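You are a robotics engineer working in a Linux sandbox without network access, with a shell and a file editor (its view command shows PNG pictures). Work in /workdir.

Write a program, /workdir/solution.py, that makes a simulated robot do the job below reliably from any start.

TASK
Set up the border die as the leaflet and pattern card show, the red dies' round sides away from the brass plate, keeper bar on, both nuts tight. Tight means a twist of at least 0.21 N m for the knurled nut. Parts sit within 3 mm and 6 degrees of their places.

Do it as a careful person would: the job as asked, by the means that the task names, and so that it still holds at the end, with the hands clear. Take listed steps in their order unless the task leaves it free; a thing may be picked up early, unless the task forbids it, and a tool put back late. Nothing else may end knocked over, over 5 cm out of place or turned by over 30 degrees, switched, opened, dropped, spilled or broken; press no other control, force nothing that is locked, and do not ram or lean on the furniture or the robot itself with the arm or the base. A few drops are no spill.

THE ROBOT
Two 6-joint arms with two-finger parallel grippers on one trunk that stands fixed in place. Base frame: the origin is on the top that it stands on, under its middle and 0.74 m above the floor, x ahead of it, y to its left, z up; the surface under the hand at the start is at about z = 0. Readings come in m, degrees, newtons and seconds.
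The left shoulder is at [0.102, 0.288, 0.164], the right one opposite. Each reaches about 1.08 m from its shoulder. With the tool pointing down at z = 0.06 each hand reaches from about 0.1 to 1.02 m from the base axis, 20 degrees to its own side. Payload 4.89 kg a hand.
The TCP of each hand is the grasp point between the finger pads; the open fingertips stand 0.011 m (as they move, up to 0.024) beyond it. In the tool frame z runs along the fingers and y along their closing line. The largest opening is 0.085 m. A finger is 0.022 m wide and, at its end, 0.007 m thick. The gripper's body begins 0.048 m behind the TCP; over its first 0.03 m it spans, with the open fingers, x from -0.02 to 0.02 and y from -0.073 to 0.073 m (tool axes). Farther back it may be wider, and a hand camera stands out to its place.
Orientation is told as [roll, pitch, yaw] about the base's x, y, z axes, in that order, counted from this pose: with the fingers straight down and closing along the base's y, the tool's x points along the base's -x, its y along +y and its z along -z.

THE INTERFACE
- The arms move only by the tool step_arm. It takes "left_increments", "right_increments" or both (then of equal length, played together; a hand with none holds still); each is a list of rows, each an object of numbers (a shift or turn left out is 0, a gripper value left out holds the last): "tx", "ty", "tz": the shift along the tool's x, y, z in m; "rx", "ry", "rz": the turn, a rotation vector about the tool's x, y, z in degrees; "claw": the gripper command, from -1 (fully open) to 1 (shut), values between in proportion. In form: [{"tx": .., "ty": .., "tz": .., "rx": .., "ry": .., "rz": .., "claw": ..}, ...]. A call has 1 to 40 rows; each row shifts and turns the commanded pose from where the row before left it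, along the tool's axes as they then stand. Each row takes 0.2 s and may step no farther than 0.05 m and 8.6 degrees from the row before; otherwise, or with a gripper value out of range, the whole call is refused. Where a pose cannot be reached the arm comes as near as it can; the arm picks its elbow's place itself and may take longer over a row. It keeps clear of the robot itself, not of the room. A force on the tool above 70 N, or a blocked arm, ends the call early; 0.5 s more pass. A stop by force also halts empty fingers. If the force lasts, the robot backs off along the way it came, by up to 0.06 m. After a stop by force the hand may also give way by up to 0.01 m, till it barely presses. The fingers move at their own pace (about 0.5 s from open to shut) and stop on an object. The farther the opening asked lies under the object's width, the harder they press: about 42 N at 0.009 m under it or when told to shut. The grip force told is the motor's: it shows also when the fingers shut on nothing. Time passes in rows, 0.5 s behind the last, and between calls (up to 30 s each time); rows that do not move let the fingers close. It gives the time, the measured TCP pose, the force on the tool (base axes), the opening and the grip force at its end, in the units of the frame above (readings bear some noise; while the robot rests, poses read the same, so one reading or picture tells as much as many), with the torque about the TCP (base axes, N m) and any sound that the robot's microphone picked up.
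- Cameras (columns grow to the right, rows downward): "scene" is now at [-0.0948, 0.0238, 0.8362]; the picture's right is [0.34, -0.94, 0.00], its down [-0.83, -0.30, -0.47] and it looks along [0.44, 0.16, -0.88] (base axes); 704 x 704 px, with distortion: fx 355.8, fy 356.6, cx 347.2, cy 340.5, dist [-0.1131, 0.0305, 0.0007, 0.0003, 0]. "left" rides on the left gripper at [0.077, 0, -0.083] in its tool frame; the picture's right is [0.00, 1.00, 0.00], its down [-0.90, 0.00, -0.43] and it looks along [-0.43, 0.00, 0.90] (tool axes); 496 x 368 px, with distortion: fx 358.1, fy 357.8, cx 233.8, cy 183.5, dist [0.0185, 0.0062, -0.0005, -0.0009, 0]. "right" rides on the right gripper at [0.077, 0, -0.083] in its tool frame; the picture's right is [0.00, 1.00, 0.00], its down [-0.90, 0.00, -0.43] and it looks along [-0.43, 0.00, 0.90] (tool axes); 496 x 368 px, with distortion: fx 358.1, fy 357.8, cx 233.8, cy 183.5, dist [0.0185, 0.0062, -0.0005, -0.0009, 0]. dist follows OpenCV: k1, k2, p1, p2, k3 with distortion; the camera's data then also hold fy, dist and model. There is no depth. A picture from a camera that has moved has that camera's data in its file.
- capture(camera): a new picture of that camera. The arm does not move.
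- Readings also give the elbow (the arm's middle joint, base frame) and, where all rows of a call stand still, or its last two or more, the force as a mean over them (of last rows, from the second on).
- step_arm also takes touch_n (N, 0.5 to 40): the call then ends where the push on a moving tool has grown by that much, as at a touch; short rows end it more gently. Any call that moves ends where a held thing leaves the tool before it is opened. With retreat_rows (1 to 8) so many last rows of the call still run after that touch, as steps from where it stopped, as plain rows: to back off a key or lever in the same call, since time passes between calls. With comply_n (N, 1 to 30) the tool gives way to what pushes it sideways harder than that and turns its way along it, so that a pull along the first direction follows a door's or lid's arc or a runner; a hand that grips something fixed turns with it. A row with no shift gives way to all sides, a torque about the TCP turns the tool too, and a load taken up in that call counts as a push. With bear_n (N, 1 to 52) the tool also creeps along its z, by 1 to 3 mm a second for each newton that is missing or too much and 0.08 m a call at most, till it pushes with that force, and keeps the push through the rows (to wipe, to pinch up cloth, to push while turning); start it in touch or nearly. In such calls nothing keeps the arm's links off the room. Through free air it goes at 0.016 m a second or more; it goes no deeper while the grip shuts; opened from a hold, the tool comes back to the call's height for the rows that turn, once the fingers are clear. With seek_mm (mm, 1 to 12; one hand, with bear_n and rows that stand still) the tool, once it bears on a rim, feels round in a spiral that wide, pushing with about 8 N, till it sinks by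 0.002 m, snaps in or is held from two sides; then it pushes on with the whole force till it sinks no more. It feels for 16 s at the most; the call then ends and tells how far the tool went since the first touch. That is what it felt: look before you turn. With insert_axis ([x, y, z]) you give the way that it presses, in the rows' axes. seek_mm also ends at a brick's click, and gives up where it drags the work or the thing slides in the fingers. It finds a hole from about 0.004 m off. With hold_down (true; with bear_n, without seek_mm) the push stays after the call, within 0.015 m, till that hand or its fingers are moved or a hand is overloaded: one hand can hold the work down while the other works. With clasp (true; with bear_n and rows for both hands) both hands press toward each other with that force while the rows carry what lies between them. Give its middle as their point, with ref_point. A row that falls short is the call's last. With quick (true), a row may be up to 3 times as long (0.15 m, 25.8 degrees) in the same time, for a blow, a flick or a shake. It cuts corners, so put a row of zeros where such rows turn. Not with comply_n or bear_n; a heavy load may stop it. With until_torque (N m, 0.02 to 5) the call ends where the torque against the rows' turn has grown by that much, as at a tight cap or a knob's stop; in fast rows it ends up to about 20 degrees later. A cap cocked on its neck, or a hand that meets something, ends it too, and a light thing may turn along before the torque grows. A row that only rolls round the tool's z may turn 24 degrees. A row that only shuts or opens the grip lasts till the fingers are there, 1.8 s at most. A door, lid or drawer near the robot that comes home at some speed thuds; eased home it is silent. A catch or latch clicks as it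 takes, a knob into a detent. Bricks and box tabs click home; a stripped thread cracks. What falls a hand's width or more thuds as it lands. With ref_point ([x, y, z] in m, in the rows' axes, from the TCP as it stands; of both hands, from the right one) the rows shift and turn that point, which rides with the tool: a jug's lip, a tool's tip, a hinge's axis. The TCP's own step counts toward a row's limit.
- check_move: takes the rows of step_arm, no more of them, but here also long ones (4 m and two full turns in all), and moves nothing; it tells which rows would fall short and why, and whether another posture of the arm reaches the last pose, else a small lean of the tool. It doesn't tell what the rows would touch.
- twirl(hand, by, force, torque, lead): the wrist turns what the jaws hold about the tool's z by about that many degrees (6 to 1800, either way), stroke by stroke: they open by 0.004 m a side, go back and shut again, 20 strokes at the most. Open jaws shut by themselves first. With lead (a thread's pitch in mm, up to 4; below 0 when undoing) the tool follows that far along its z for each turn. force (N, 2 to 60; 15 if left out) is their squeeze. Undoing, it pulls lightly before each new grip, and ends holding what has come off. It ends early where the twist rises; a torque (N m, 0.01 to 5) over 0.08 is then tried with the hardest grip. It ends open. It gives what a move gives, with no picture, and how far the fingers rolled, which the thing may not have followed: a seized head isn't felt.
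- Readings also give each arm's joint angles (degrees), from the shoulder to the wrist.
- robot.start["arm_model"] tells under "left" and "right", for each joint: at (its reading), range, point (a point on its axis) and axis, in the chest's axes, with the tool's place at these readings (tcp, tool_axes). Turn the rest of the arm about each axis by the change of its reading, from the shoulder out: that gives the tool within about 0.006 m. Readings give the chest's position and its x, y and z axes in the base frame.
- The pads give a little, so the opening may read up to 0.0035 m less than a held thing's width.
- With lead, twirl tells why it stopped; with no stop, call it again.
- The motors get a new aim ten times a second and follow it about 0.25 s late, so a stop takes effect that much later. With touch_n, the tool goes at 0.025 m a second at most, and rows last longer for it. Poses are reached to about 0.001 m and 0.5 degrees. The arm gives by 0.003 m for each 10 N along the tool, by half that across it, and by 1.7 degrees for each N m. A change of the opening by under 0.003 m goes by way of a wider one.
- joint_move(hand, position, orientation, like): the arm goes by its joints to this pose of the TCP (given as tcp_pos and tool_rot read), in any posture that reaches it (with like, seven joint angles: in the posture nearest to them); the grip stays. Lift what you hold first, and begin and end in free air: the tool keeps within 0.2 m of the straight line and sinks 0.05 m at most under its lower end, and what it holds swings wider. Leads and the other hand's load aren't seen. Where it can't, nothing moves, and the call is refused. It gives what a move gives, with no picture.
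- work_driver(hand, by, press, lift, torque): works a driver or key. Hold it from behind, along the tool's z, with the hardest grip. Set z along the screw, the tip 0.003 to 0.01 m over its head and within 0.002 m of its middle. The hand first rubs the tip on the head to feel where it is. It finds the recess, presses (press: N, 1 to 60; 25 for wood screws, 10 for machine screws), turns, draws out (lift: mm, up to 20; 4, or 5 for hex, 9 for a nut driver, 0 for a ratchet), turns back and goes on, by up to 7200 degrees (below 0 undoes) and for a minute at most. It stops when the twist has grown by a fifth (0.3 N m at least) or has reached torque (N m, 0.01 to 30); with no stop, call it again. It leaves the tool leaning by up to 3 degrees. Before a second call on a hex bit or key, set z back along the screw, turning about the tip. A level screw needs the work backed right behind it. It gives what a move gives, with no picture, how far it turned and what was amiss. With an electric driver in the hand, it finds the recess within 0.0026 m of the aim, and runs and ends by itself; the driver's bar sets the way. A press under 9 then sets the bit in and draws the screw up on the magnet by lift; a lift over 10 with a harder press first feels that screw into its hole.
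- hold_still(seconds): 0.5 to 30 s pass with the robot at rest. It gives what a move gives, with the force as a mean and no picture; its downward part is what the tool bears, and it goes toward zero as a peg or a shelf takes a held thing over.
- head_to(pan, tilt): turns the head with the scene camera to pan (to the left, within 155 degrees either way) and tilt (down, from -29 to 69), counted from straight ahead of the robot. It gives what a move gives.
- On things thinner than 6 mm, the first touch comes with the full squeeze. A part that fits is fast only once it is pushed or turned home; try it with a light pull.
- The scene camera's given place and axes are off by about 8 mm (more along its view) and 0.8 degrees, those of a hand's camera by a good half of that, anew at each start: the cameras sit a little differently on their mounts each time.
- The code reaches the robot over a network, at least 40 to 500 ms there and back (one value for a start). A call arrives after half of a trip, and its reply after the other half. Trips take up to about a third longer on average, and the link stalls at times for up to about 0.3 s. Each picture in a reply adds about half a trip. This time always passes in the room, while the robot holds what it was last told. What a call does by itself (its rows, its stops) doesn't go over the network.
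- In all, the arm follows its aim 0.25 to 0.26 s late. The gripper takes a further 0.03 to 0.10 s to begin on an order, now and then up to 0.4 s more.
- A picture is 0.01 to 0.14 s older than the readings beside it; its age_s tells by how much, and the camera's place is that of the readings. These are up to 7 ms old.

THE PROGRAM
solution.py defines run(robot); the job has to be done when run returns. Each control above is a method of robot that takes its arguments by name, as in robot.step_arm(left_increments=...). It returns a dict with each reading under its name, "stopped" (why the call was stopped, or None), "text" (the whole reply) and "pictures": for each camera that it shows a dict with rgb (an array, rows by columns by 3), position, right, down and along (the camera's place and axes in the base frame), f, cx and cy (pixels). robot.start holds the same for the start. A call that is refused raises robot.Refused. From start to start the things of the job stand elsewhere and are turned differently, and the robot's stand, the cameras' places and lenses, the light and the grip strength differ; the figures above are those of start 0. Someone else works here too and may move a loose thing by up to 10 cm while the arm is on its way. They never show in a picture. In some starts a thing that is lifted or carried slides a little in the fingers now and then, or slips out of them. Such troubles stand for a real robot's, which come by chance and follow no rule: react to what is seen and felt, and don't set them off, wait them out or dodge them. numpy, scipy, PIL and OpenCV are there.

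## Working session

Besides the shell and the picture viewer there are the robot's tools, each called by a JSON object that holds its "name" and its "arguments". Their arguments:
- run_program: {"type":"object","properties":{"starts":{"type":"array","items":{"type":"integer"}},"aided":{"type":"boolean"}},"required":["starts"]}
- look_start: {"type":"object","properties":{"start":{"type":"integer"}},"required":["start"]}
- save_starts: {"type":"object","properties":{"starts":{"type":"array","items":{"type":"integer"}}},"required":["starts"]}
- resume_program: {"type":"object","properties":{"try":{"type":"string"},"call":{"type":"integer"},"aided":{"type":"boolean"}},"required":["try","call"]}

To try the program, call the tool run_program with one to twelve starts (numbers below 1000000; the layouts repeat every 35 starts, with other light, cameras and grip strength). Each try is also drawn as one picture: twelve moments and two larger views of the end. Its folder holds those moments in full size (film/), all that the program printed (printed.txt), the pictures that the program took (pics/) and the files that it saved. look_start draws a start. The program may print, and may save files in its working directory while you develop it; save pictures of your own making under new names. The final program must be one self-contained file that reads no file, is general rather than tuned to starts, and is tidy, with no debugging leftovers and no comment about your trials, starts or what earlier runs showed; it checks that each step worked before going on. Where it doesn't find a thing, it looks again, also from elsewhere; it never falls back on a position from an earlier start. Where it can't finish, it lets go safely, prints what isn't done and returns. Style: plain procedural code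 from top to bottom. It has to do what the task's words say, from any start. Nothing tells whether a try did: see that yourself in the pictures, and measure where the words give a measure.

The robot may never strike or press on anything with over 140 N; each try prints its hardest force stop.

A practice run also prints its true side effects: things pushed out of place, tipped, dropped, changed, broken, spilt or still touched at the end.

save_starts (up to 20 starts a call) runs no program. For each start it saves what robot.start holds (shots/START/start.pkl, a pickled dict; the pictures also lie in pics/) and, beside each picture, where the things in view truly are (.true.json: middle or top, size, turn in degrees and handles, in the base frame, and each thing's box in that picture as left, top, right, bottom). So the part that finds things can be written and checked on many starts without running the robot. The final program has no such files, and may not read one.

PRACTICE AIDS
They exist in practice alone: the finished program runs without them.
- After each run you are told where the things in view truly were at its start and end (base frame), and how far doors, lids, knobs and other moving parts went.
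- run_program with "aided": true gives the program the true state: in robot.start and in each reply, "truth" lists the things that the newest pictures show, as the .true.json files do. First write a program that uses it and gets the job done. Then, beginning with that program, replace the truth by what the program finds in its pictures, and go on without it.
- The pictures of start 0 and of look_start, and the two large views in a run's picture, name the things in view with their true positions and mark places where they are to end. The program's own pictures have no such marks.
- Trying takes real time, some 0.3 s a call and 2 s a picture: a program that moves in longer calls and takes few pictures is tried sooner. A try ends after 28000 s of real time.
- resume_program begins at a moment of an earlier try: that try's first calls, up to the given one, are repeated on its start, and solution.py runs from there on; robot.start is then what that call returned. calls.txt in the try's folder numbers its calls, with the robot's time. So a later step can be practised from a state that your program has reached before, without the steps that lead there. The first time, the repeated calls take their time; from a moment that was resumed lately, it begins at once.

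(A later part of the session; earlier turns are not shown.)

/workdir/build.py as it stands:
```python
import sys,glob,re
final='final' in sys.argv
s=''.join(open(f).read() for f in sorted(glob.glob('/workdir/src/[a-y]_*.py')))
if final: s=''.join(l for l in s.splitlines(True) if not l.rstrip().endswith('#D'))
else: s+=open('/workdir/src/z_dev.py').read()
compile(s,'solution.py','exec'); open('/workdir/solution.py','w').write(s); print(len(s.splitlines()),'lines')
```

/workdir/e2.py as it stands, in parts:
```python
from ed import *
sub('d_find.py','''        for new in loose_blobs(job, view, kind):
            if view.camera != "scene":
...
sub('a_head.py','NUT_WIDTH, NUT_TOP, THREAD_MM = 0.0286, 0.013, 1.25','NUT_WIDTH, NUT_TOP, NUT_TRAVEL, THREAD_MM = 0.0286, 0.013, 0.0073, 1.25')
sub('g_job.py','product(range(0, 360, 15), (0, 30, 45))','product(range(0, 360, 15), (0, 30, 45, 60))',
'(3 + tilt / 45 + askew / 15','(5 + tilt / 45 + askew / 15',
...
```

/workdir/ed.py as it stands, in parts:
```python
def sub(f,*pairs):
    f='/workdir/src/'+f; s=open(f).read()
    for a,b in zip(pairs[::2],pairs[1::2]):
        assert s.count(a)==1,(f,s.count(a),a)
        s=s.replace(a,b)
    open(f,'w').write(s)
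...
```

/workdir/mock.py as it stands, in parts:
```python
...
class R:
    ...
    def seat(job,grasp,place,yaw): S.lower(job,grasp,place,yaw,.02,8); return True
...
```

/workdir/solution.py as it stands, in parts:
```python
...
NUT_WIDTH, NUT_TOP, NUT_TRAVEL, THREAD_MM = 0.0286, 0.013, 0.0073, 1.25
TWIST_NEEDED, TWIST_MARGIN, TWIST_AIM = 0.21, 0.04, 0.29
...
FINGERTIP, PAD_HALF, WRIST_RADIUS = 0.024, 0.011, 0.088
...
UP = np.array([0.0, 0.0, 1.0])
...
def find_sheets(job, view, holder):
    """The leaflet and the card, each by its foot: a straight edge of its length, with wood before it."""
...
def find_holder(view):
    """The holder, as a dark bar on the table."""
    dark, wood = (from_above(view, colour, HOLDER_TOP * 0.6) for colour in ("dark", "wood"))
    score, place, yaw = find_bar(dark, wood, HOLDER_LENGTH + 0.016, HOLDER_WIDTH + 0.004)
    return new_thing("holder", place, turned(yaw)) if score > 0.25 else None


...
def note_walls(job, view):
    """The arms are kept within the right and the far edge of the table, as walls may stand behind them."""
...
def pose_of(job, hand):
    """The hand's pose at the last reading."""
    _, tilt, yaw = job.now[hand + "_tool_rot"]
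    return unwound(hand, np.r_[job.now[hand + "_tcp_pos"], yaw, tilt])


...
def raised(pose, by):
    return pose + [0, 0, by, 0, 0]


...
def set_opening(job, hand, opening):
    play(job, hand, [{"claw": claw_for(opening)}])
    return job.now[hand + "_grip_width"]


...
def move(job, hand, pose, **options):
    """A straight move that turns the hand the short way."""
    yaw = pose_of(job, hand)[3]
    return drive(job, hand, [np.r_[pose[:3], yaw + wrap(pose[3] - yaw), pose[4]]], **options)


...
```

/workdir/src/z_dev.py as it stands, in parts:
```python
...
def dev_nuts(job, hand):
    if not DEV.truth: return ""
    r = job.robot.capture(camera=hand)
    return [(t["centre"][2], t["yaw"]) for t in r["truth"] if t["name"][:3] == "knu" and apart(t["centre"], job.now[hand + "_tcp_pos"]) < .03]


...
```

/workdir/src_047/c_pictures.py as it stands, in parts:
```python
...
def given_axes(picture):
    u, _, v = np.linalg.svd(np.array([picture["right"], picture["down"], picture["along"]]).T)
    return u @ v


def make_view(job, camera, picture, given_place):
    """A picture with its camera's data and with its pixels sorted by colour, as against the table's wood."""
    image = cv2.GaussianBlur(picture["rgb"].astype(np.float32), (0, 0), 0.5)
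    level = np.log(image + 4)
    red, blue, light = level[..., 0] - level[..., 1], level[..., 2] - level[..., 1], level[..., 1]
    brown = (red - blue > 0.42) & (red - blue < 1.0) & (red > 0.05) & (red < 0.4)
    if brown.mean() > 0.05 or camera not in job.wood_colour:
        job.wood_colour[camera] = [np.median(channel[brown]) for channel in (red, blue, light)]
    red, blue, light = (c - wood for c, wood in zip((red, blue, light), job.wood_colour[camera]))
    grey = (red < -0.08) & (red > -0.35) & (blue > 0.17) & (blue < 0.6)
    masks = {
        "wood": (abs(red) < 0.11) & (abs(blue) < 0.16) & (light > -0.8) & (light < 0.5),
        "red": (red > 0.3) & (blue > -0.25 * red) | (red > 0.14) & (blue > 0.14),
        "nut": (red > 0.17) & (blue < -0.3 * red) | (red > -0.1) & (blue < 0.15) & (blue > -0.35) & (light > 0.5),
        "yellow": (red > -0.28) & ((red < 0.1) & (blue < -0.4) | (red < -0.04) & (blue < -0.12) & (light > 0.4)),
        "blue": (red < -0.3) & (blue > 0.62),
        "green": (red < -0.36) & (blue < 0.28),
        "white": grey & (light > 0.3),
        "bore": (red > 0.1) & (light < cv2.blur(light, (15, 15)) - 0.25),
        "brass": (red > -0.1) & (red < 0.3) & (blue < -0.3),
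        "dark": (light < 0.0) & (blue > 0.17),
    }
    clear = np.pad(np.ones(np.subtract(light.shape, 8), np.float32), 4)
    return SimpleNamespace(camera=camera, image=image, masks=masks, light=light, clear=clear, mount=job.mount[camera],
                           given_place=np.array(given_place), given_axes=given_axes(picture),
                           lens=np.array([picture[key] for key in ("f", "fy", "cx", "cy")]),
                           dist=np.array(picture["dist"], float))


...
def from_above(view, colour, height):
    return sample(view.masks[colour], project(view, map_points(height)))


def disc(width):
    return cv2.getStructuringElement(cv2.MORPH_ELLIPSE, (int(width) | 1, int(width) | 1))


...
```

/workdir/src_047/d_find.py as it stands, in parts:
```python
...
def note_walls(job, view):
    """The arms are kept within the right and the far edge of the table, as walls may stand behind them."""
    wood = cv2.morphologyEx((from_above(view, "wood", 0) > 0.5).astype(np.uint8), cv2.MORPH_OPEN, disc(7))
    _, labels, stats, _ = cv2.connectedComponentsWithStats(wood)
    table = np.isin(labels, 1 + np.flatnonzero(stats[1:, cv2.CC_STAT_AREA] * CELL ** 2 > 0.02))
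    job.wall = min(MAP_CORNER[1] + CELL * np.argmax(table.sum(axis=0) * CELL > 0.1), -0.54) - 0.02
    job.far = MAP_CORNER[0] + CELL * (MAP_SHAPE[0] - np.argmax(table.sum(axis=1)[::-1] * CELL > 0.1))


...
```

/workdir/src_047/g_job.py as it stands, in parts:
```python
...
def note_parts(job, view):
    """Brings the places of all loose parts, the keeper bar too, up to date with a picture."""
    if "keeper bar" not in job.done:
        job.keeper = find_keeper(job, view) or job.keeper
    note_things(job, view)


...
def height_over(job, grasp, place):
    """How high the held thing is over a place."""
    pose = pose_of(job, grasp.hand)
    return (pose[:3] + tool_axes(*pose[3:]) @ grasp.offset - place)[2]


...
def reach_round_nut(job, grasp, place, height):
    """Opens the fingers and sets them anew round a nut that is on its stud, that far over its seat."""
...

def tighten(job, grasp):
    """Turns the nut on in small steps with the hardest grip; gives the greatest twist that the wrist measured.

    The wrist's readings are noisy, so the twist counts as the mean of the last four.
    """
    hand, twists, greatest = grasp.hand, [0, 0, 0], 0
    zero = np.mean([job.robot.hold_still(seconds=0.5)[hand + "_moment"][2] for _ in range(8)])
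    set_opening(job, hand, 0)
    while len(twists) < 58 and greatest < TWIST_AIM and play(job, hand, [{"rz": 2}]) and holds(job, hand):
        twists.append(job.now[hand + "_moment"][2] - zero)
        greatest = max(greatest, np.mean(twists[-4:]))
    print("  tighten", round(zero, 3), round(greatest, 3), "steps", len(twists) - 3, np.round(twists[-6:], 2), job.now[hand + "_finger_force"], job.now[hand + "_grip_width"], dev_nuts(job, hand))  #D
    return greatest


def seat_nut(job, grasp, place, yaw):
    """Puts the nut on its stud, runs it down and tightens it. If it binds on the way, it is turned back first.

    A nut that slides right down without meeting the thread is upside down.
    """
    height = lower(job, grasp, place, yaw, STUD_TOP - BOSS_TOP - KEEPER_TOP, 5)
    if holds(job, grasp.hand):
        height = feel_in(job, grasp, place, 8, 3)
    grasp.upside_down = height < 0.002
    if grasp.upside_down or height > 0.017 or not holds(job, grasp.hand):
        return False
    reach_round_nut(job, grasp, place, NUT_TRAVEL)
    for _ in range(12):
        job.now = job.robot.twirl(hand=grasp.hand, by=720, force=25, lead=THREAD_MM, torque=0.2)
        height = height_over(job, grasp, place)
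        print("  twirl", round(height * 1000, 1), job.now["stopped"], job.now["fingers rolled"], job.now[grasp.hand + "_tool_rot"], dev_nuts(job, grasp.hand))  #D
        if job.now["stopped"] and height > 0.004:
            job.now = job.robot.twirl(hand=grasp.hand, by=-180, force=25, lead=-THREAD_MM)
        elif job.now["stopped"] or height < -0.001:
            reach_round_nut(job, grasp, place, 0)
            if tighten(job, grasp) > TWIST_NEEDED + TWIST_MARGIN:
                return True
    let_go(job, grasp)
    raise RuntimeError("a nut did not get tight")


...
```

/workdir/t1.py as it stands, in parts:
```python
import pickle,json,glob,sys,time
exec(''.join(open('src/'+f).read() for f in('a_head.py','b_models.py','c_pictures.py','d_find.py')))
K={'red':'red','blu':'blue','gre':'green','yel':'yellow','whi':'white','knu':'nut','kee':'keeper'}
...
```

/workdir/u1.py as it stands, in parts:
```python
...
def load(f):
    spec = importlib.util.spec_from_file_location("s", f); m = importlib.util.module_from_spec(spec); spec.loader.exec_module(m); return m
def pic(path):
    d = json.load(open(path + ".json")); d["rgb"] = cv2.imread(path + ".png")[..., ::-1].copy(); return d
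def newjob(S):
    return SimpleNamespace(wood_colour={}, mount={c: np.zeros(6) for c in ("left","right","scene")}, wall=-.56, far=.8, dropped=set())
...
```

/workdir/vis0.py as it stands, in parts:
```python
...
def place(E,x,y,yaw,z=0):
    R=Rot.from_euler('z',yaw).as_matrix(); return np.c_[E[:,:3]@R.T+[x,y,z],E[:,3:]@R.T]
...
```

```bash
cd /workdir && python - <<'EOF'
from ed import *
sub('c_pictures.py',
'''def make_view(job, camera, picture, given_place):
''','''def on_table(picture):
    """Which pixels look at the middle of the table, rather than at the floor and the walls, which may be brown too."""
    rows, columns = np.indices(picture["rgb"].shape[:2])
    rays = np.dstack([columns - picture["cx"], rows - picture["cy"], np.full(rows.shape, picture["f"])])
    rays = rays @ given_axes(picture).T
    points = picture["position"] - rays * picture["position"][2] / np.minimum(rays[..., 2:], -1e-3)
    return (abs(points[..., 0] - 0.27) < 0.35) & (abs(points[..., 1]) < 0.6)


def make_view(job, camera, picture, given_place):
''',
'''    brown = (red - blue > 0.42) & (red - blue < 1.0) & (red > 0.05) & (red < 0.4)
''','''    brown = on_table(picture) & (red - blue > 0.36) & (red - blue < 1.15) & (red > 0.03) & (red < 0.5)
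''')
sub('g_job.py',
'''def tighten(job, grasp):
''','''def feel_nut(job, hand, place):
    """Sets the fingertips on top of the nut, on both sides of its stud; tells how high it is over its seat."""
    over = np.r_[place + (NUT_TOP + NUT_TRAVEL + FINGERTIP + 0.006) * UP, pose_of(job, hand)[3], 0]
    move(job, hand, over)
    set_opening(job, hand, 0.017)
    move(job, hand, raised(over, -0.02), step=0.002, touch_n=4)
    height = pose_of(job, hand)[2] - FINGERTIP - NUT_TOP - place[2]
    print("  feel nut", round(height * 1000, 1), job.now[hand + "_ft_force"], job.now[hand + "_grip_width"], dev_nuts(job, hand))  #D
    move(job, hand, over)
    return height


def tighten(job, grasp):
''',
'''    reach_round_nut(job, grasp, place, NUT_TRAVEL)
    for _ in range(12):
        job.now = job.robot.twirl(hand=grasp.hand, by=720, force=25, lead=THREAD_MM, torque=0.2)
        height = height_over(job, grasp, place)
        print("  twirl", round(height * 1000, 1), job.now["stopped"], job.now["fingers rolled"], job.now[grasp.hand + "_tool_rot"], dev_nuts(job, grasp.hand))  #D
        if job.now["stopped"] and height > 0.004:
            job.now = job.robot.twirl(hand=grasp.hand, by=-180, force=25, lead=-THREAD_MM)
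        elif job.now["stopped"] or height < -0.001:
            reach_round_nut(job, grasp, place, 0)
            if tighten(job, grasp) > TWIST_NEEDED + TWIST_MARGIN:
                return True
''','''    reach_round_nut(job, grasp, place, NUT_TRAVEL)
    for turns in range(2, 26, 2):
        job.now = job.robot.twirl(hand=grasp.hand, by=720, force=25, lead=THREAD_MM, torque=0.2)
        print("  twirl", round(height_over(job, grasp, place) * 1000, 1), job.now["stopped"], job.now["fingers rolled"], job.now[grasp.hand + "_tool_rot"])  #D
        stopped, height = job.now["stopped"], feel_nut(job, grasp.hand, place)
        reach_round_nut(job, grasp, place, max(height, 0))
        if stopped and height > 0.003:
            job.now = job.robot.twirl(hand=grasp.hand, by=-180, force=25, lead=-THREAD_MM)
        elif height <= 0.003 and (stopped or turns > 6) and tighten(job, grasp) > TWIST_NEEDED + TWIST_MARGIN:
            return True
''')
EOF
python build.py final && cp solution.py /tmp/new.py && python u1.py /tmp/new.py | grep -v "^[a-z]"
cat > u3.py <<'EOF'
import glob, numpy as np
from multiprocessing import Pool
from u1 import *
O, N = load("final_047.py"), load("/tmp/new.py")
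seen = {}
for d in sorted(glob.glob("runs/*")):
    sc = sorted(glob.glob(d + "/pics/*_scene.png"))
    if len(sc) >= 3 and sc[1].endswith("004_scene.png"): seen[int(d.split("start")[-1])] = sc[2][:-4]
def one(S, f):
    p = pic(f); job = newjob(S); v = S.make_view(job, "scene", p, p["position"]); S.note_walls(job, v); r = S.find_holder(v)
    sh = r and S.find_sheets(job, v, r)
    if not sh: return None
    job.holder, job.sheets, job.things, job.seated, job.keeper, job.done = r, sh, [], [], None, []
    S.note_parts(job, v)
    return np.r_[r.place[:2], sh[0].place[:2], sh[1].place[:2], job.wall, job.far, job.keeper.place[:2] if job.keeper else [9, 9]], "".join(sorted(t.kind[0] for t in job.things))
def both(n):
    return n, one(O, seen[n]), one(N, seen[n])
with Pool(4) as P:
    for n, a, b in P.map(both, sorted(seen)):
        if not a or not b or abs(a[0] - b[0]).max() > 0.012 or a[1] != b[1]:
            print(n, a and (a[0].round(2).tolist(), a[1]), "\n   ", b and (b[0].round(2).tolist(), b[1]))
print(len(seen))
EOF
OMP_NUM_THREADS=1 timeout 500 python u3.py
```

```text
1678 lines
004 [ 0.34 -0.43  4.42] -0.708 0.78 [ 0.324 -0.008  0.   ] True
011 [ 0.35 -0.43  4.38] -0.712 0.78 [ 0.324 -0.012  0.   ] True
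018 [ 0.34 -0.43  4.41] -0.716 0.784 [ 0.328 -0.004  0.   ] True
025 [ 0.35 -0.43  4.35] -0.708 0.78 [ 0.324 -0.008  0.   ] True
032 [ 0.34 -0.43  4.41] -0.716 0.78 [ 0.324 -0.012  0.   ] True
0 ([0.28, 0.16, 0.51, 0.24, 0.47, -0.27, -0.58, 0.76, 0.19, 0.27], 'bbgnnnnrrrrwwwwwyyy') 
    ([0.28, 0.16, 0.51, 0.24, 0.47, -0.27, -0.58, 0.77, 0.19, 0.27], 'bbgnnrrrrwwyy')
2 ([0.33, 0.05, 0.51, 0.15, 0.59, -0.38, -0.66, 0.8, 0.2, 0.04], 'bbgnnrrrrwwyyy') 
    ([0.32, 0.05, 0.51, 0.15, 0.59, -0.38, -0.66, 0.8, 0.2, 0.04], 'bbgnnrrrrwwwyyyy')
4 ([0.32, 0.01, 0.54, 0.04, 0.58, -0.42, -0.7, 0.79, 0.22, -0.03], 'bbgnnrrrrwwyyy') 
    ([0.32, 0.01, 0.54, 0.04, 0.58, -0.42, -0.7, 0.79, 0.22, -0.03], 'bbgnnrrrrwwwyyy')
5 ([0.33, -0.08, 0.52, 0.03, 0.58, -0.5, -0.81, 0.8, 0.2, -0.21], 'bbgnnrrrrwwyyyyy') 
    ([0.33, -0.08, 0.52, 0.03, 0.58, -0.5, -0.81, 0.8, 0.2, -0.21], 'bbgnnrrrrwwwyyy')
6 ([0.32, 0.09, 0.55, 0.1, 0.51, -0.33, -0.64, 0.79, 0.23, 0.09], 'bbgnnrrrrwwwyyy') 
    ([0.32, 0.09, 0.55, 0.1, 0.51, -0.33, -0.64, 0.79, 0.23, 0.09], 'bbgnnrrrrwwyyy')
7 ([0.33, -0.2, 0.55, -0.22, 0.61, -0.63, -0.92, 0.8, 0.23, -0.24], 'bbgnnrrrwwwwyy') 
    ([0.33, -0.2, 0.55, -0.22, 0.61, -0.63, -0.92, 0.8, 0.23, -0.24], 'bbgnnrrrwwwwyyyy')
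8 ([0.33, 0.04, 0.55, 0.05, 0.45, -0.43, -0.69, 0.8, 0.25, 0.13], 'bbgnnrrrrwwwyyyy') 
    ([0.33, 0.04, 0.55, 0.05, 0.45, -0.43, -0.69, 0.8, 0.25, 0.13], 'bbgnnrrrrwwyyyy')
9 ([0.32, -0.09, 0.54, -0.09, 0.53, -0.5, -0.79, 0.77, 0.21, -0.15], 'bbgnnrrrrwwwwyy') 
    ([0.32, -0.09, 0.54, -0.09, 0.53, -0.5, -0.79, 0.78, 0.21, -0.15], 'bbgnnrrrrwwyy')
10 ([0.32, -0.09, 0.53, -0.09, 0.49, -0.57, -0.8, 0.78, 0.19, -0.07], 'bbgnnrrrrwwyyy') 
    ([0.32, -0.09, 0.53, -0.09, 0.49, -0.57, -0.8, 0.78, 0.19, -0.07], 'bbgnnrrrrwwwyyy')
11 ([0.33, -0.05, 0.55, 0.02, 0.56, -0.51, -0.77, 0.8, 0.21, -0.01], 'bgnnrrrrwwyyyy') 
    ([0.32, -0.05, 0.55, 0.02, 0.56, -0.51, -0.78, 0.8, 0.21, -0.01], 'bgnnrrrrwwwyyyy')
12 ([0.32, 0.01, 0.51, 0.07, 0.49, -0.4, -0.69, 0.77, 0.21, -0.02], 'bbgnnrrrrwwwyy') 
    ([0.32, 0.01, 0.51, 0.07, 0.49, -0.4, -0.69, 0.77, 0.21, -0.02], 'bbgnnrrrrwwyy')
13 ([0.32, -0.0, 0.54, 0.13, 0.54, -0.44, -0.74, 0.8, 0.25, 0.01], 'bbgnnrrrwwyyyy') 
    ([0.32, -0.0, 0.54, 0.13, 0.54, -0.44, -0.74, 0.8, 0.25, 0.01], 'bbgnnrrrwwwwyyyy')
14 ([0.26, -0.04, 0.49, 0.02, 0.48, -0.45, -0.75, 0.72, 0.18, -0.04], 'bbgnnrrrrwwwwyyyyy') 
    ([0.26, -0.04, 0.49, 0.02, 0.47, -0.45, -0.75, 0.72, 0.18, -0.04], 'bbgnnrrrrwwwyyyyy')
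15 ([0.33, 0.01, 0.55, 0.04, 0.62, -0.41, -0.72, 0.8, 0.41, -0.07], 'bbgnnrrrrwwwyyy') 
    ([0.33, 0.01, 0.55, 0.04, 0.62, -0.41, -0.72, 0.8, 0.41, -0.07], 'bbgnnrrrrwwwwyyy')
18 ([0.33, -0.06, 0.52, -0.04, 0.57, -0.51, -0.79, 0.8, 0.23, -0.03], 'bbgnrrrrwwyyy') 
    ([0.33, -0.06, 0.52, -0.04, 0.57, -0.51, -0.79, 0.8, 0.23, -0.03], 'bbgnrrrrwwyyyy')
24 ([0.33, 0.1, 0.52, 0.16, 0.5, -0.34, -0.62, 0.8, 0.25, 0.11], 'bgnnnnrrrrwwwyyyy') 
    ([0.33, 0.1, 0.52, 0.16, 0.5, -0.34, -0.62, 0.8, 0.25, 0.11], 'bgnnnrrrrwwyyyy')
27 ([0.22, 0.05, 0.36, 0.15, 0.41, -0.38, -0.66, 0.7, 0.11, 0.08], 'bbgnnrrrrwwyyy') 
    ([0.22, 0.05, 0.36, 0.15, 0.41, -0.38, -0.66, 0.7, 0.11, 0.08], 'bbgnnrrrrwwwyyy')
52 ([0.33, 0.01, 0.54, 0.11, 0.6, -0.39, -0.73, 0.8, 0.17, 0.05], 'bbnnrrrwwwyyy') 
    ([0.33, 0.01, 0.54, 0.11, 0.6, -0.39, -0.73, 0.8, 0.17, 0.05], 'bbnnrrrwwyyy')
54 ([0.34, -0.0, 0.54, -0.0, 0.53, -0.38, -0.72, 0.8, 0.22, 0.1], 'bbgnnrrrrwwyy') 
    ([0.34, -0.0, 0.54, -0.0, 0.53, -0.38, -0.72, 0.8, 0.22, 0.1], 'bbgnnrrrrwwyyy')
56 ([0.32, -0.19, 0.53, -0.12, 0.57, -0.62, -0.9, 0.78, 0.24, -0.1], 'bbgnnnrrrwwy') 
    ([0.32, -0.19, 0.53, -0.12, 0.54, -0.56, -0.89, 0.79, 0.24, -0.1], 'bgnnrrrwy')
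60 ([0.34, 0.11, 0.54, 0.18, 0.55, -0.35, -0.62, 0.8, 0.16, 0.05], 'bbgnrrrrwwwwwyyyy') 
    ([0.34, 0.11, 0.54, 0.18, 0.55, -0.35, -0.62, 0.8, 0.16, 0.05], 'bbgnrrrrwwwwyyyy')
61 ([0.32, 0.08, 0.52, 0.04, 0.48, -0.42, -0.63, 0.78, 0.24, 0.18], 'bbgnnrrwwyyy') 
    ([0.32, 0.08, 0.52, 0.04, 0.48, -0.42, -0.63, 0.78, 0.24, 0.18], 'bbgnnrrwwwyyy')
64 ([0.31, -0.1, 0.5, -0.04, 0.56, -0.51, -0.82, 0.77, 0.23, -0.07], 'bbgnnrrrwwwyyyyy') 
    ([0.31, -0.1, 0.5, -0.04, 0.56, -0.51, -0.82, 0.77, 0.23, -0.07], 'bbgnnrrrwwyyyyy')
65 ([0.34, -0.2, 0.55, -0.2, 0.56, -0.59, -0.91, 0.8, 0.24, -0.21], 'bbgnnrrrwwwyyyy') 
    ([0.34, -0.2, 0.55, -0.2, 0.56, -0.59, -0.91, 0.8, 0.24, -0.21], 'bbgnnrrrwwyyyy')
66 ([0.32, 0.0, 0.54, 0.02, 0.53, -0.44, -0.71, 0.78, 0.24, -0.08], 'bbgnnrrrrwwyyyy') 
    ([0.32, 0.0, 0.54, 0.03, 0.53, -0.44, -0.71, 0.78, 0.24, -0.08], 'bbgnnrrrrwwwyyyy')
67 ([0.34, 0.11, 0.54, 0.12, 0.54, -0.28, -0.61, 0.8, 0.23, 0.11], 'bbgnnrrrrwwyyy') 
    ([0.34, 0.11, 0.54, 0.12, 0.54, -0.28, -0.61, 0.8, 0.23, 0.11], 'bbgnnrrrrwwwyyy')
68 ([0.34, -0.21, 0.55, -0.18, 0.5, -0.69, -0.94, 0.8, 0.23, -0.29], 'bbgnnrrrrwwwyyy') 
    ([0.34, -0.21, 0.55, -0.18, 0.5, -0.69, -0.94, 0.8, 0.23, -0.29], 'bbgnnrrrrwwyyy')
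70 ([0.28, 0.16, 0.49, 0.25, 0.47, -0.25, -0.56, 0.75, 0.18, 0.27], 'bbgnnrrrrwwyy') 
    ([0.28, 0.16, 0.49, 0.25, 0.47, -0.25, -0.56, 0.75, 0.18, 0.27], 'bbgnnrrrrwwwyy')
71 ([0.32, 0.0, 0.53, 0.05, 0.43, -0.47, -0.72, 0.78, 0.45, -0.05], 'bbgnnrrrrwwyy') 
    ([0.32, -0.0, 0.53, 0.05, 0.43, -0.47, -0.72, 0.78, 0.45, -0.05], 'bbgnnrrrrwwyyyy')
72 ([0.31, 0.05, 0.49, 0.16, 0.58, -0.37, -0.66, 0.77, 0.19, 0.04], 'bbgnnrrrrwwwyyy') 
    ([0.31, 0.05, 0.49, 0.16, 0.58, -0.37, -0.66, 0.77, 0.19, 0.04], 'bbgnnrrrrwwyyy')
73 ([0.34, -0.06, 0.54, -0.08, 0.57, -0.49, -0.79, 0.8, 0.24, -0.08], 'bbgnnrrrrwwyyy') 
    ([0.34, -0.06, 0.54, -0.08, 0.57, -0.49, -0.79, 0.8, 0.24, -0.08], 'bbgnnrrrrwwyyyyy')
82 ([0.33, -0.01, 0.53, 0.05, 0.51, -0.42, -0.74, 0.8, 0.22, -0.03], 'bbgnnnnrrrrwwwyyy') 
    ([0.33, -0.01, 0.53, 0.05, 0.51, -0.42, -1.02, 0.8, 0.22, -0.04], 'bbgnnnrrrrwwyyy')
100 ([0.34, -0.2, 0.57, -0.21, 0.57, -0.61, -0.94, 0.8, 0.24, -0.22], 'bbgnnrrrwwyyyy') 
    ([0.34, -0.2, 0.57, -0.21, 0.57, -0.61, -0.94, 0.8, 0.24, -0.22], 'bbgnnrrrwwwwyyy')
101 ([0.32, -0.0, 0.54, 0.02, 0.53, -0.45, -0.72, 0.78, 0.23, -0.09], 'bbgnnrrrrwwwyyyy') 
    ([0.32, -0.0, 0.54, 0.02, 0.53, -0.45, -0.72, 0.78, 0.23, -0.09], 'bbgnnrrrrwwyyyy')
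102 ([0.32, 0.1, 0.5, 0.11, 0.51, -0.29, -0.61, 0.77, 0.2, 0.11], 'bbgnnrrrrwwwyyy') 
    ([0.32, 0.1, 0.5, 0.11, 0.51, -0.29, -0.61, 0.77, 0.2, 0.11], 'bbgnnrrrrwwyyyy')
103 ([0.35, -0.21, 0.56, -0.17, 0.51, -0.69, -0.94, 0.8, 0.24, -0.29], 'bbgnnrrrrwwwyy') 
    ([0.35, -0.21, 0.56, -0.17, 0.51, -0.69, -0.94, 0.8, 0.24, -0.29], 'bbgnnrrrrwwyy')
104 ([0.33, -0.05, 0.52, 0.08, 0.47, -0.49, -0.76, 0.8, 0.2, -0.07], 'bbgnnrrrrwwwyyy') 
    ([0.33, -0.04, 0.52, 0.08, 0.47, -0.49, -0.76, 0.8, 0.2, -0.07], 'bbgnnrrrrwwyyy')
105 ([0.26, 0.16, 0.48, 0.24, 0.45, -0.27, -0.59, 0.74, 0.17, 0.26], 'bbgnnrrrrwwwwyyyy') 
    ([0.26, 0.16, 0.48, 0.25, 0.45, -0.27, -0.59, 0.74, 0.17, 0.26], 'bbgnnrrrrwwwyyyy')
106 ([0.32, -0.01, 0.54, 0.04, 0.43, -0.49, -0.76, 0.8, 0.45, -0.06], 'bbgnnnnrrrrwwwyyyy') 
    ([0.32, -0.01, 0.54, 0.04, 0.43, -0.49, -1.02, 0.8, 0.45, -0.06], 'bbgnnnrrrrwwyy')
107 ([0.33, 0.04, 0.51, 0.14, 0.61, -0.39, -0.68, 0.8, 0.2, 0.02], 'bbgnnrrrrwwwwyyyy') 
    ([0.33, 0.04, 0.51, 0.14, 0.61, -0.39, -0.68, 0.8, 0.2, 0.02], 'bbgnnrrrrwwyyyy')
109 ([0.32, 0.01, 0.53, 0.04, 0.59, -0.43, -0.73, 0.8, 0.22, -0.04], 'bbgnnrrrrwwyy') 
    ([0.32, 0.01, 0.53, 0.04, 0.59, -0.43, -0.73, 0.8, 0.22, -0.04], 'bbgnnrrrrwwwyy')
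110 ([0.32, -0.12, 0.5, -0.01, 0.57, -0.54, -0.85, 0.79, 0.18, -0.25], 'bbgnnrrrrwwyy') 
    ([0.32, -0.12, 0.5, -0.0, 0.57, -0.54, -0.86, 0.79, 0.18, -0.25], 'bbgnnrrrrwwyyy')
111 ([0.33, 0.11, 0.54, 0.12, 0.5, -0.31, -0.6, 0.79, 0.24, 0.11], 'bbgnnnnnrrrrwwwwyyyy') 
    ([0.33, 0.11, 0.55, 0.12, 0.5, -0.31, -0.6, 0.78, 0.24, 0.11], 'bbgnnrrrrwwwyyyy')
114 ([0.32, -0.1, 0.55, -0.1, 0.54, -0.52, -0.83, 0.8, 0.21, -0.15], 'bbgnnrrrrwwwyyyy') 
    ([0.32, -0.1, 0.55, -0.1, 0.54, -0.52, -0.83, 0.8, 0.21, -0.15], 'bbgnnrrrrwwyyy')
115 ([0.34, -0.09, 0.55, -0.09, 0.51, -0.57, -0.81, 0.8, 0.2, -0.07], 'bbgnnrrrrwwyyyy') 
    ([0.34, -0.09, 0.55, -0.09, 0.51, -0.57, -0.81, 0.8, 0.2, -0.07], 'bbgnnrrrrwwwyyyy')
116 ([0.32, -0.06, 0.55, 0.01, 0.56, -0.53, -0.8, 0.8, 0.21, -0.02], 'bgnnrrrrwwwyyy') 
    ([0.32, -0.06, 0.55, 0.01, 0.56, -0.53, -0.8, 0.8, 0.21, -0.02], 'bgnnrrrrwwyyy')
118 ([0.33, 0.01, 0.54, 0.15, 0.56, -0.42, -0.72, 0.8, 0.26, 0.02], 'bbgnnrrrwwwwyyy') 
    ([0.33, 0.01, 0.54, 0.15, 0.56, -0.42, -0.72, 0.8, 0.26, 0.02], 'bbgnnrrrwwyyyy')
119 ([0.29, -0.04, 0.52, 0.02, 0.5, -0.46, -0.76, 0.78, 0.2, -0.04], 'bbgnnrrrrwwyyy') 
    ([0.29, -0.04, 0.52, 0.02, 0.5, -0.46, -0.76, 0.78, 0.2, -0.04], 'bbgnnrrrrwwwyyy')
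120 ([0.34, 0.01, 0.56, 0.04, 0.63, -0.42, -0.72, 0.8, 0.42, -0.07], 'bbgnnrrrrwwyyy') 
    ([0.34, 0.01, 0.56, 0.04, 0.63, -0.42, -0.72, 0.8, 0.42, -0.07], 'bbgnnrrrrwwwyyy')
121 ([0.32, 0.12, 0.52, 0.18, 0.62, -0.31, -0.61, 0.79, 0.2, 0.09], 'bbgnrrrwwyyy') 
    ([0.32, 0.12, 0.52, 0.18, 0.62, -0.31, -0.61, 0.79, 0.2, 0.09], 'bbgnrrrwwwyyy')
124 ([0.32, -0.01, 0.52, -0.0, 0.52, -0.38, -0.73, 0.79, 0.2, 0.09], 'bbgnnnrrrrwwwyyy') 
    ([0.32, -0.01, 0.52, -0.0, 0.52, -0.38, -0.73, 0.79, 0.2, 0.09], 'bbgnnrrrrwwwwyyy')
128 ([0.33, -0.05, 0.56, 0.01, 0.6, -0.44, -0.76, 0.79, 0.16, -0.11], 'bbgnnrrrrwwyyy') 
    ([0.33, -0.05, 0.56, 0.01, 0.6, -0.44, -0.76, 0.79, 0.16, -0.11], 'bbgnnrrrrwwwyyy')
129 ([0.34, 0.11, 0.53, 0.17, 0.51, -0.33, -0.61, 0.8, 0.26, 0.13], 'bgnnrrrrwwwyy') 
    ([0.34, 0.11, 0.53, 0.17, 0.51, -0.33, -0.61, 0.8, 0.26, 0.13], 'bgnnrrrrwwyy')
130 ([0.35, 0.11, 0.55, 0.18, 0.56, -0.34, -0.62, 0.8, 0.17, 0.05], 'bbgnrrrrwwwyyy') 
    ([0.35, 0.11, 0.55, 0.18, 0.56, -0.34, -0.62, 0.8, 0.17, 0.05], 'bbgnrrrrwwyyy')
131 ([0.34, 0.1, 0.54, 0.06, 0.51, -0.4, -0.62, 0.8, 0.26, 0.19], 'bbgnnrrwwwyyyy') 
    ([0.34, 0.1, 0.54, 0.06, 0.51, -0.4, -0.62, 0.8, 0.26, 0.19], 'bbgnnrrwwyyyy')
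132 ([0.23, 0.05, 0.37, 0.16, 0.43, -0.38, -0.67, 0.7, 0.11, 0.08], 'bgnnrrrrwwyyyy') 
    ([0.23, 0.05, 0.37, 0.16, 0.43, -0.38, -0.67, 0.7, 0.11, 0.08], 'bgnnrrrrwwwyyyy')
133 None 
    ([0.32, -0.01, 0.52, 0.0, 0.58, -0.44, -0.71, 0.78, 0.17, 0.07], 'bbgnnrrrrwwyy')
82
```

```bash
cd /workdir && cat > u4.py <<'EOF'
import glob, sys, numpy as np
from u1 import *
O, N = load("final_047.py"), load("/tmp/new.py")
seen = {}
for d in sorted(glob.glob("runs/*")):
    sc = sorted(glob.glob(d + "/pics/*_scene.png"))
    if len(sc) >= 3 and sc[1].endswith("004_scene.png"): seen[int(d.split("start")[-1])] = sc[2][:-4]
rows = []
for n in map(int, sys.argv[1:]):
    p = pic(seen[n]); row = [p["rgb"][..., ::-1]]
    for S in (O, N):
        job = newjob(S); v = S.make_view(job, "scene", p, p["position"]); print(n, np.round(job.wood_colour["scene"], 3))
        row.append(np.dstack([v.masks["wood"] * 255] * 3).astype(np.uint8))
    rows.append(np.hstack([r[130:560] for r in row]))
cv2.imwrite("/tmp/m.png", cv2.resize(np.vstack(rows), None, fx=.7, fy=.7, interpolation=cv2.INTER_AREA))
EOF
python u4.py 56 82 106
```

```text
56 [ 0.208 -0.267  4.658]
56 [ 0.199 -0.26   4.77 ]
82 [ 0.219 -0.251  4.48 ]
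82 [ 0.209 -0.236  4.619]
106 [ 0.237 -0.26   4.619]
106 [ 0.229 -0.248  4.733]
```

View /tmp/m.png

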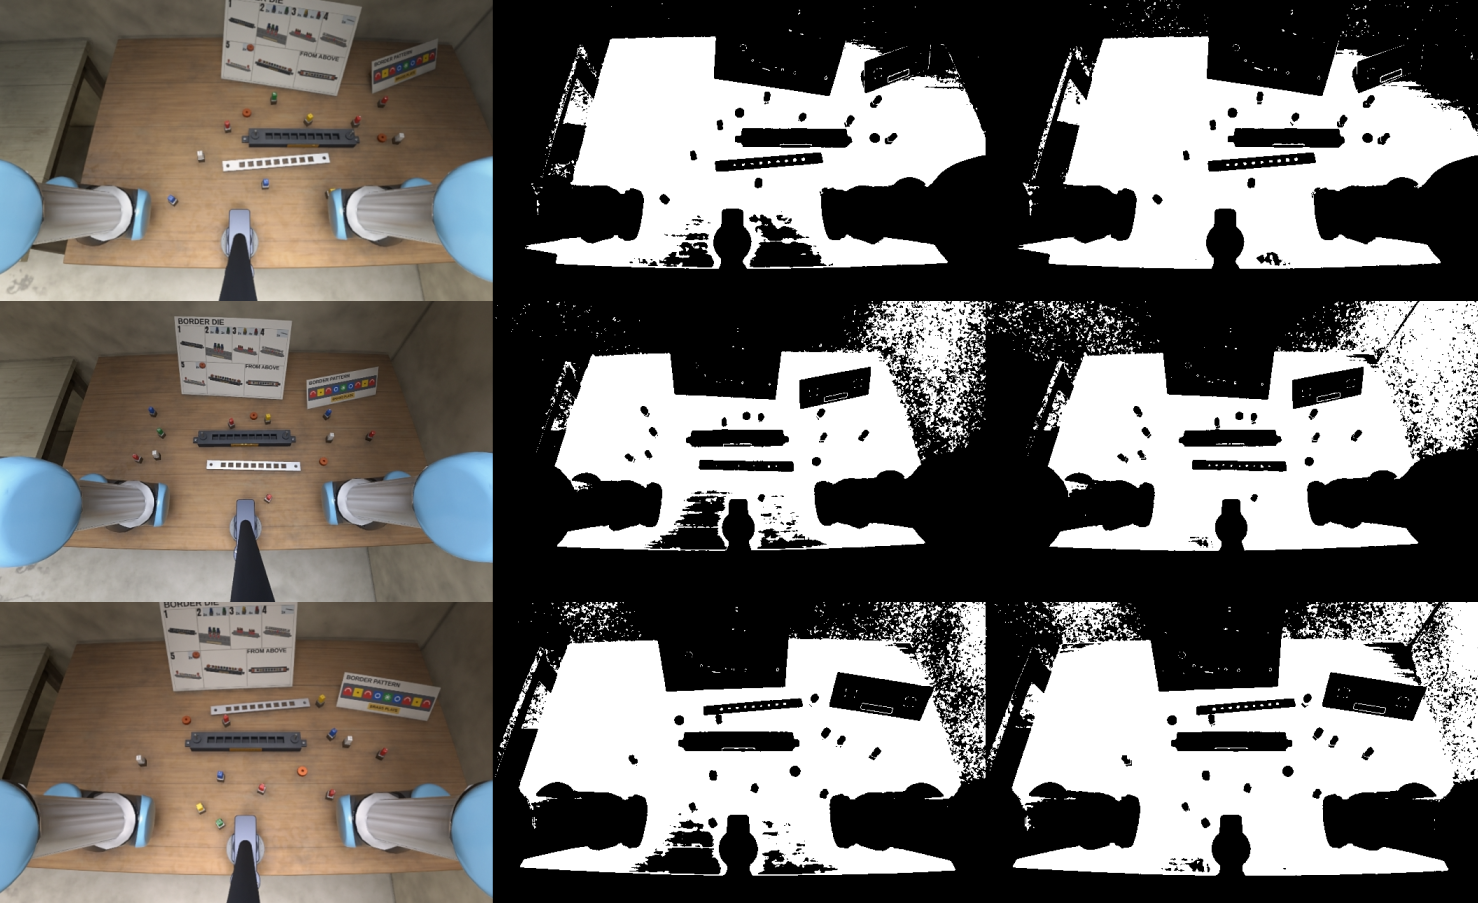

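```bash
cd /workdir && python - <<'EOF'
from ed import *
sub('c_pictures.py',
'''        "wood": (abs(red) < 0.11) & (abs(blue) < 0.16) & (light > -0.8) & (light < 0.5),
''','''        "wood": (abs(red) < 0.11) & (abs(blue) < 0.16) & (light > -0.95) & (light < 0.5),
        "rich wood": (abs(red - 0.04) < 0.1) & (abs(blue) < 0.18) & (light > -1.2),
''')
sub('d_find.py', '''(from_above(view, "wood", 0) > 0.5).astype(np.uint8), cv2.MORPH_OPEN, disc(7))''', '''(from_above(view, "rich wood", 0) > 0.5).astype(np.uint8), cv2.MORPH_OPEN, disc(7))''')
EOF
python build.py final && cp solution.py /tmp/new.py && cp final_047.py solution.py
python - <<'EOF'
s = open('/workdir/u3.py').read()
s = s[:s.index("with Pool")] + '''
core = lambda t: "".join(c for c in t if c not in "wy")
with Pool(4) as P:
    R = P.map(both, sorted(seen))
for n, a, b in R:
    if not a or not b or abs(a[0] - b[0]).max() > 0.021 or core(a[1]) != core(b[1]):
        print(n, a and (a[0].round(2).tolist(), a[1]), "\\n   ", b and (b[0].round(2).tolist(), b[1]))
print("wall-holder", np.sort([round(b[0][6] - b[0][1], 2) for n, a, b in R if b]).tolist())
print("far-holder", np.sort([round(b[0][7] - b[0][0], 2) for n, a, b in R if b]).tolist())
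print("w/y counts", [sum(x[k][1].count(c) for x in R if x[1] and x[2]) for k in (1, 2) for c in "wy"])
'''
open('/workdir/u3.py', 'w').write(s)
EOF
OMP_NUM_THREADS=1 timeout 500 python u3.py
```

```text
1679 lines
0 ([0.28, 0.16, 0.51, 0.24, 0.47, -0.27, -0.58, 0.76, 0.19, 0.27], 'bbgnnnnrrrrwwwwwyyy') 
    ([0.28, 0.16, 0.51, 0.24, 0.47, -0.27, -0.58, 0.76, 0.19, 0.27], 'bbgnnrrrrwwyy')
24 ([0.33, 0.1, 0.52, 0.16, 0.5, -0.34, -0.62, 0.8, 0.25, 0.11], 'bgnnnnrrrrwwwyyyy') 
    ([0.33, 0.1, 0.52, 0.16, 0.5, -0.34, -0.61, 0.79, 0.25, 0.11], 'bgnnnrrrrwwyyyy')
56 ([0.32, -0.19, 0.53, -0.12, 0.57, -0.62, -0.9, 0.78, 0.24, -0.1], 'bbgnnnrrrwwy') 
    ([0.32, -0.19, 0.53, -0.12, 0.57, -0.62, -0.9, 0.78, 0.24, -0.1], 'bgnnrrrwy')
82 ([0.33, -0.01, 0.53, 0.05, 0.51, -0.42, -0.74, 0.8, 0.22, -0.03], 'bbgnnnnrrrrwwwyyy') 
    ([0.33, -0.01, 0.53, 0.05, 0.51, -0.42, -0.72, 0.8, 0.22, -0.04], 'bbgnnnrrrrwwyyy')
106 ([0.32, -0.01, 0.54, 0.04, 0.43, -0.49, -0.76, 0.8, 0.45, -0.06], 'bbgnnnnrrrrwwwyyyy') 
    ([0.32, -0.01, 0.54, 0.04, 0.43, -0.49, -0.75, 0.79, 0.45, -0.06], 'bbgnnnrrrrwwyy')
111 ([0.33, 0.11, 0.54, 0.12, 0.5, -0.31, -0.6, 0.79, 0.24, 0.11], 'bbgnnnnnrrrrwwwwyyyy') 
    ([0.33, 0.11, 0.55, 0.12, 0.5, -0.31, -0.6, 0.79, 0.24, 0.11], 'bbgnnrrrrwwwyyyy')
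124 ([0.32, -0.01, 0.52, -0.0, 0.52, -0.38, -0.73, 0.79, 0.2, 0.09], 'bbgnnnrrrrwwwyyy') 
    ([0.32, -0.01, 0.52, -0.0, 0.52, -0.38, -0.72, 0.78, 0.2, 0.09], 'bbgnnrrrrwwwwyyy')
133 None 
    ([0.32, -0.01, 0.52, 0.0, 0.58, -0.44, -0.71, 0.78, 0.17, 0.07], 'bbgnnrrrrwwyy')
wall-holder [-0.74, -0.74, -0.74, -0.74, -0.74, -0.74, -0.73, -0.73, -0.73, -0.73, -0.73, -0.73, -0.73, -0.73, -0.73, -0.73, -0.73, -0.73, -0.73, -0.73, -0.73, -0.73, -0.72, -0.72, -0.72, -0.72, -0.72, -0.72, -0.72, -0.72, -0.72, -0.72, -0.72, -0.72, -0.72, -0.72, -0.72, -0.72, -0.72, -0.72, -0.72, -0.72, -0.72, -0.72, -0.72, -0.72, -0.72, -0.72, -0.71, -0.71, -0.71, -0.71, -0.71, -0.71, -0.71, -0.71, -0.71, -0.71, -0.71, -0.71, -0.71, -0.71, -0.71, -0.71, -0.71, -0.71, -0.71, -0.71, -0.71, -0.71, -0.71, -0.71, -0.71, -0.71, -0.7, -0.7, -0.7, -0.7, -0.7, -0.7, -0.7, -0.7]
far-holder [0.45, 0.45, 0.45, 0.45, 0.45, 0.45, 0.45, 0.45, 0.45, 0.45, 0.46, 0.46, 0.46, 0.46, 0.46, 0.46, 0.46, 0.46, 0.46, 0.46, 0.46, 0.46, 0.46, 0.46, 0.46, 0.46, 0.46, 0.46, 0.46, 0.46, 0.46, 0.46, 0.46, 0.46, 0.46, 0.46, 0.46, 0.46, 0.46, 0.46, 0.46, 0.46, 0.46, 0.46, 0.46, 0.46, 0.46, 0.46, 0.46, 0.46, 0.46, 0.47, 0.47, 0.47, 0.47, 0.47, 0.47, 0.47, 0.47, 0.47, 0.47, 0.47, 0.47, 0.47, 0.47, 0.47, 0.47, 0.47, 0.47, 0.47, 0.47, 0.47, 0.47, 0.47, 0.47, 0.47, 0.47, 0.47, 0.47, 0.48, 0.48, 0.48]
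w/y counts [212, 266, 200, 271]
```

```bash
cd /workdir && python build.py && grep -n "^DROPS" solution.py
```

```text
1865 lines
1813:DROPS = {}  #DROPS
```

{"name": "run_program", "arguments": {"starts": [128,133,56,82], "aided": true}}

```text
start 128: the program ran to its end; ended at 986 s after 563 calls; force stops 0; side effects: none; picture: runs/050_start128/film.png
truly, at the start (base frame, m): red scale die middle [0.131, 0.102, 0.025], turned 178.0 degrees; yellow dot die middle [0.409, 0.009, 0.025], turned 43.0 degrees; red scale die middle [0.453, -0.358, 0.025], turned -54.0 degrees; blue ring die middle [0.367, 0.166, 0.025], turned -106.0 degrees; green star die middle [0.332, 0.318, 0.025], turned -155.0 degrees; blue ring die middle [0.312, -0.418, 0.025], turned -61.0 degrees; red scale die middle [0.385, -0.371, 0.025], turned 166.0 degrees; yellow dot die middle [0.309, 0.256, 0.025], turned -180.0 degrees; keeper bar middle [0.162, -0.111, 0.005], turned -59.0 degrees; knurled nut middle [0.498, 0.065, 0.007], turned 35.0 degrees; knurled nut middle [0.422, -0.163, 0.007], turned -119.0 degrees; die leaflet middle [0.647, 0.01, 0.133], turned -91.0 degrees; pattern card middle [0.633, -0.459, 0.05], turned -109.0 degrees; white line die middle [0.32, -0.37, 0.025], turned -96.0 degrees
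truly, at the end (base frame, m): red scale die middle [0.325, 0.004, 0.035], turned -90.0 degrees; yellow dot die middle [0.325, 0.031, 0.035], turned 90.0 degrees; red scale die middle [0.325, 0.058, 0.035], turned -90.0 degrees; blue ring die middle [0.325, -0.023, 0.035], turned -90.0 degrees; green star die middle [0.325, -0.05, 0.035], turned -90.0 degrees; blue ring die middle [0.325, -0.077, 0.035], turned 0.0 degrees; red scale die middle [0.325, -0.104, 0.035], turned -90.0 degrees; yellow dot die middle [0.325, -0.131, 0.035], turned -90.0 degrees; red scale die middle [0.325, -0.158, 0.035], turned -90.0 degrees; keeper bar middle [0.324, -0.05, 0.039], turned -90.0 degrees; knurled nut middle [0.325, -0.202, 0.051], turned 48.0 degrees; knurled nut middle [0.325, 0.102, 0.051], turned -128.0 degrees
calls 563 cpu 56 []

start 133: the program ran to its end; ended at 1060 s after 589 calls; force stops 0; side effects: none; picture: runs/050_start133/film.png
truly, at the start (base frame, m): red scale die middle [0.469, 0.273, 0.025], turned 47.0 degrees; yellow dot die middle [0.324, -0.242, 0.025], turned -7.0 degrees; red scale die middle [0.318, -0.372, 0.025], turned 99.0 degrees; blue ring die middle [0.473, -0.018, 0.025], turned 83.0 degrees; blue ring die middle [0.16, -0.139, 0.025], turned -101.0 degrees; red scale die middle [0.391, -0.178, 0.025], turned 137.0 degrees; yellow dot die middle [0.265, 0.101, 0.025], turned -151.0 degrees; red scale die middle [0.206, -0.197, 0.025], turned 56.0 degrees; keeper bar middle [0.17, 0.082, 0.005], turned -106.0 degrees; knurled nut middle [0.404, 0.113, 0.007], turned 134.0 degrees; knurled nut middle [0.124, -0.202, 0.007], turned 114.0 degrees; die leaflet middle [0.622, 0.006, 0.133], turned -94.0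 degrees; pattern card middle [0.63, -0.424, 0.05], turned -79.0 degrees; white line die middle [0.32, -0.32, 0.025], turned -96.0 degrees
truly, at the end (base frame, m): red scale die middle [0.325, 0.108, 0.035], turned -90.0 degrees; yellow dot die middle [0.325, -0.081, 0.035], turned -90.0 degrees; red scale die middle [0.325, -0.108, 0.035], turned -90.0 degrees; blue ring die middle [0.325, 0.027, 0.035], turned 90.0 degrees; green star die middle [0.325, 0.0, 0.035], turned 0.0 degrees; blue ring die middle [0.325, -0.027, 0.035], turned -90.0 degrees; red scale die middle [0.325, 0.054, 0.035], turned -90.0 degrees; yellow dot die middle [0.325, 0.081, 0.035], turned -90.0 degrees; red scale die middle [0.325, -0.054, 0.035], turned -90.0 degrees; keeper bar middle [0.325, 0.001, 0.039], turned -90.0 degrees; knurled nut middle [0.325, 0.152, 0.051], turned 121.0 degrees; knurled nut middle [0.325, -0.152, 0.051], turned 83.0 degrees
calls 589 cpu 59 []

start 56: the program ran to its end; ended at 1051 s after 686 calls; force stops 0; side effects: none; picture: runs/050_start56/film.png
truly, at the start (base frame, m): red scale die middle [0.36, 0.041, 0.025], turned 104.0 degrees; yellow dot die middle [0.138, -0.268, 0.025], turned 8.0 degrees; blue ring die middle [0.117, 0.194, 0.025], turned -35.0 degrees; green star die middle [0.471, -0.115, 0.025], turned 6.0 degrees; blue ring die middle [0.167, -0.075, 0.025], turned -177.0 degrees; red scale die middle [0.465, -0.499, 0.025], turned -6.0 degrees; yellow dot die middle [0.388, -0.226, 0.025], turned -59.0 degrees; red scale die middle [0.382, -0.388, 0.025], turned -173.0 degrees; keeper bar middle [0.244, -0.114, 0.005], turned -85.0 degrees; knurled nut middle [0.423, -0.023, 0.007], turned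 85.0 degrees; die leaflet middle [0.629, -0.153, 0.133], turned -100.0 degrees; white line die middle [0.32, -0.52, 0.025], turned -96.0 degrees; pattern card middle [0.618, -0.61, 0.05], turned -66.0 degrees; white line die middle [0.255, 0.12, 0.025], turned 7.0 degrees
truly, at the end (base frame, m): red scale die middle [0.325, -0.253, 0.035], turned -90.0 degrees; yellow dot die middle [0.325, -0.281, 0.035], turned 0.0 degrees; red scale die middle [0.325, -0.308, 0.035], turned -90.0 degrees; blue ring die middle [0.325, -0.227, 0.035], turned -90.0 degrees; green star die middle [0.325, -0.2, 0.035], turned 0.0 degrees; blue ring die middle [0.325, -0.173, 0.035], turned 180.0 degrees; red scale die middle [0.325, -0.091, 0.035], turned -90.0 degrees; yellow dot die middle [0.325, -0.119, 0.035], turned 0.0 degrees; red scale die middle [0.325, -0.146, 0.035], turned -90.0 degrees; keeper bar middle [0.325, -0.199, 0.039], turned -90.0 degrees; knurled nut middle [0.325, -0.048, 0.051], turned 69.0 degrees; knurled nut middle [0.325, -0.352, 0.051], turned -96.0 degrees
calls 686 cpu 70 []

start 82: the program ran to its end; ended at 1124 s after 587 calls; force stops 0; side effects: none; picture: runs/050_start82/film.png
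truly, at the start (base frame, m): yellow dot die middle [0.402, -0.09, 0.025], turned 13.0 degrees; red scale die middle [0.385, 0.049, 0.025], turned 29.0 degrees; blue ring die middle [0.442, 0.364, 0.025], turned -104.0 degrees; green star die middle [0.346, 0.316, 0.025], turned -34.0 degrees; blue ring die middle [0.423, -0.327, 0.025], turned -149.0 degrees; red scale die middle [0.328, -0.481, 0.025], turned 67.0 degrees; red scale die middle [0.096, -0.077, 0.025], turned -34.0 degrees; keeper bar middle [0.218, -0.031, 0.005], turned -92.0 degrees; knurled nut middle [0.428, -0.038, 0.007], turned 3.0 degrees; knurled nut middle [0.232, -0.287, 0.007], turned -36.0 degrees; die leaflet middle [0.62, 0.044, 0.133], turned -95.0 degrees; pattern card middle [0.541, -0.402, 0.05], turned -76.0 degrees; white line die middle [0.32, -0.32, 0.025], turned -96.0 degrees
truly, at the end (base frame, m): red scale die middle [0.325, 0.108, 0.035], turned -91.0 degrees; yellow dot die middle [0.325, 0.081, 0.035], turned 0.0 degrees; red scale die middle [0.325, 0.054, 0.035], turned -90.0 degrees; blue ring die middle [0.325, -0.027, 0.035], turned -180.0 degrees; green star die middle [0.325, 0.0, 0.035], turned -90.0 degrees; blue ring die middle [0.325, 0.027, 0.035], turned -90.0 degrees; red scale die middle [0.325, -0.108, 0.035], turned -90.0 degrees; yellow dot die middle [0.325, -0.081, 0.035], turned -90.0 degrees; red scale die middle [0.325, -0.054, 0.035], turned -90.0 degrees; keeper bar middle [0.325, -0.001, 0.039], turned -90.0 degrees; knurled nut middle [0.325, 0.152, 0.051], turned -9.0 degrees; knurled nut middle [0.325, -0.152, 0.051], turned -23.0 degrees
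calls 587 cpu 59 []
```

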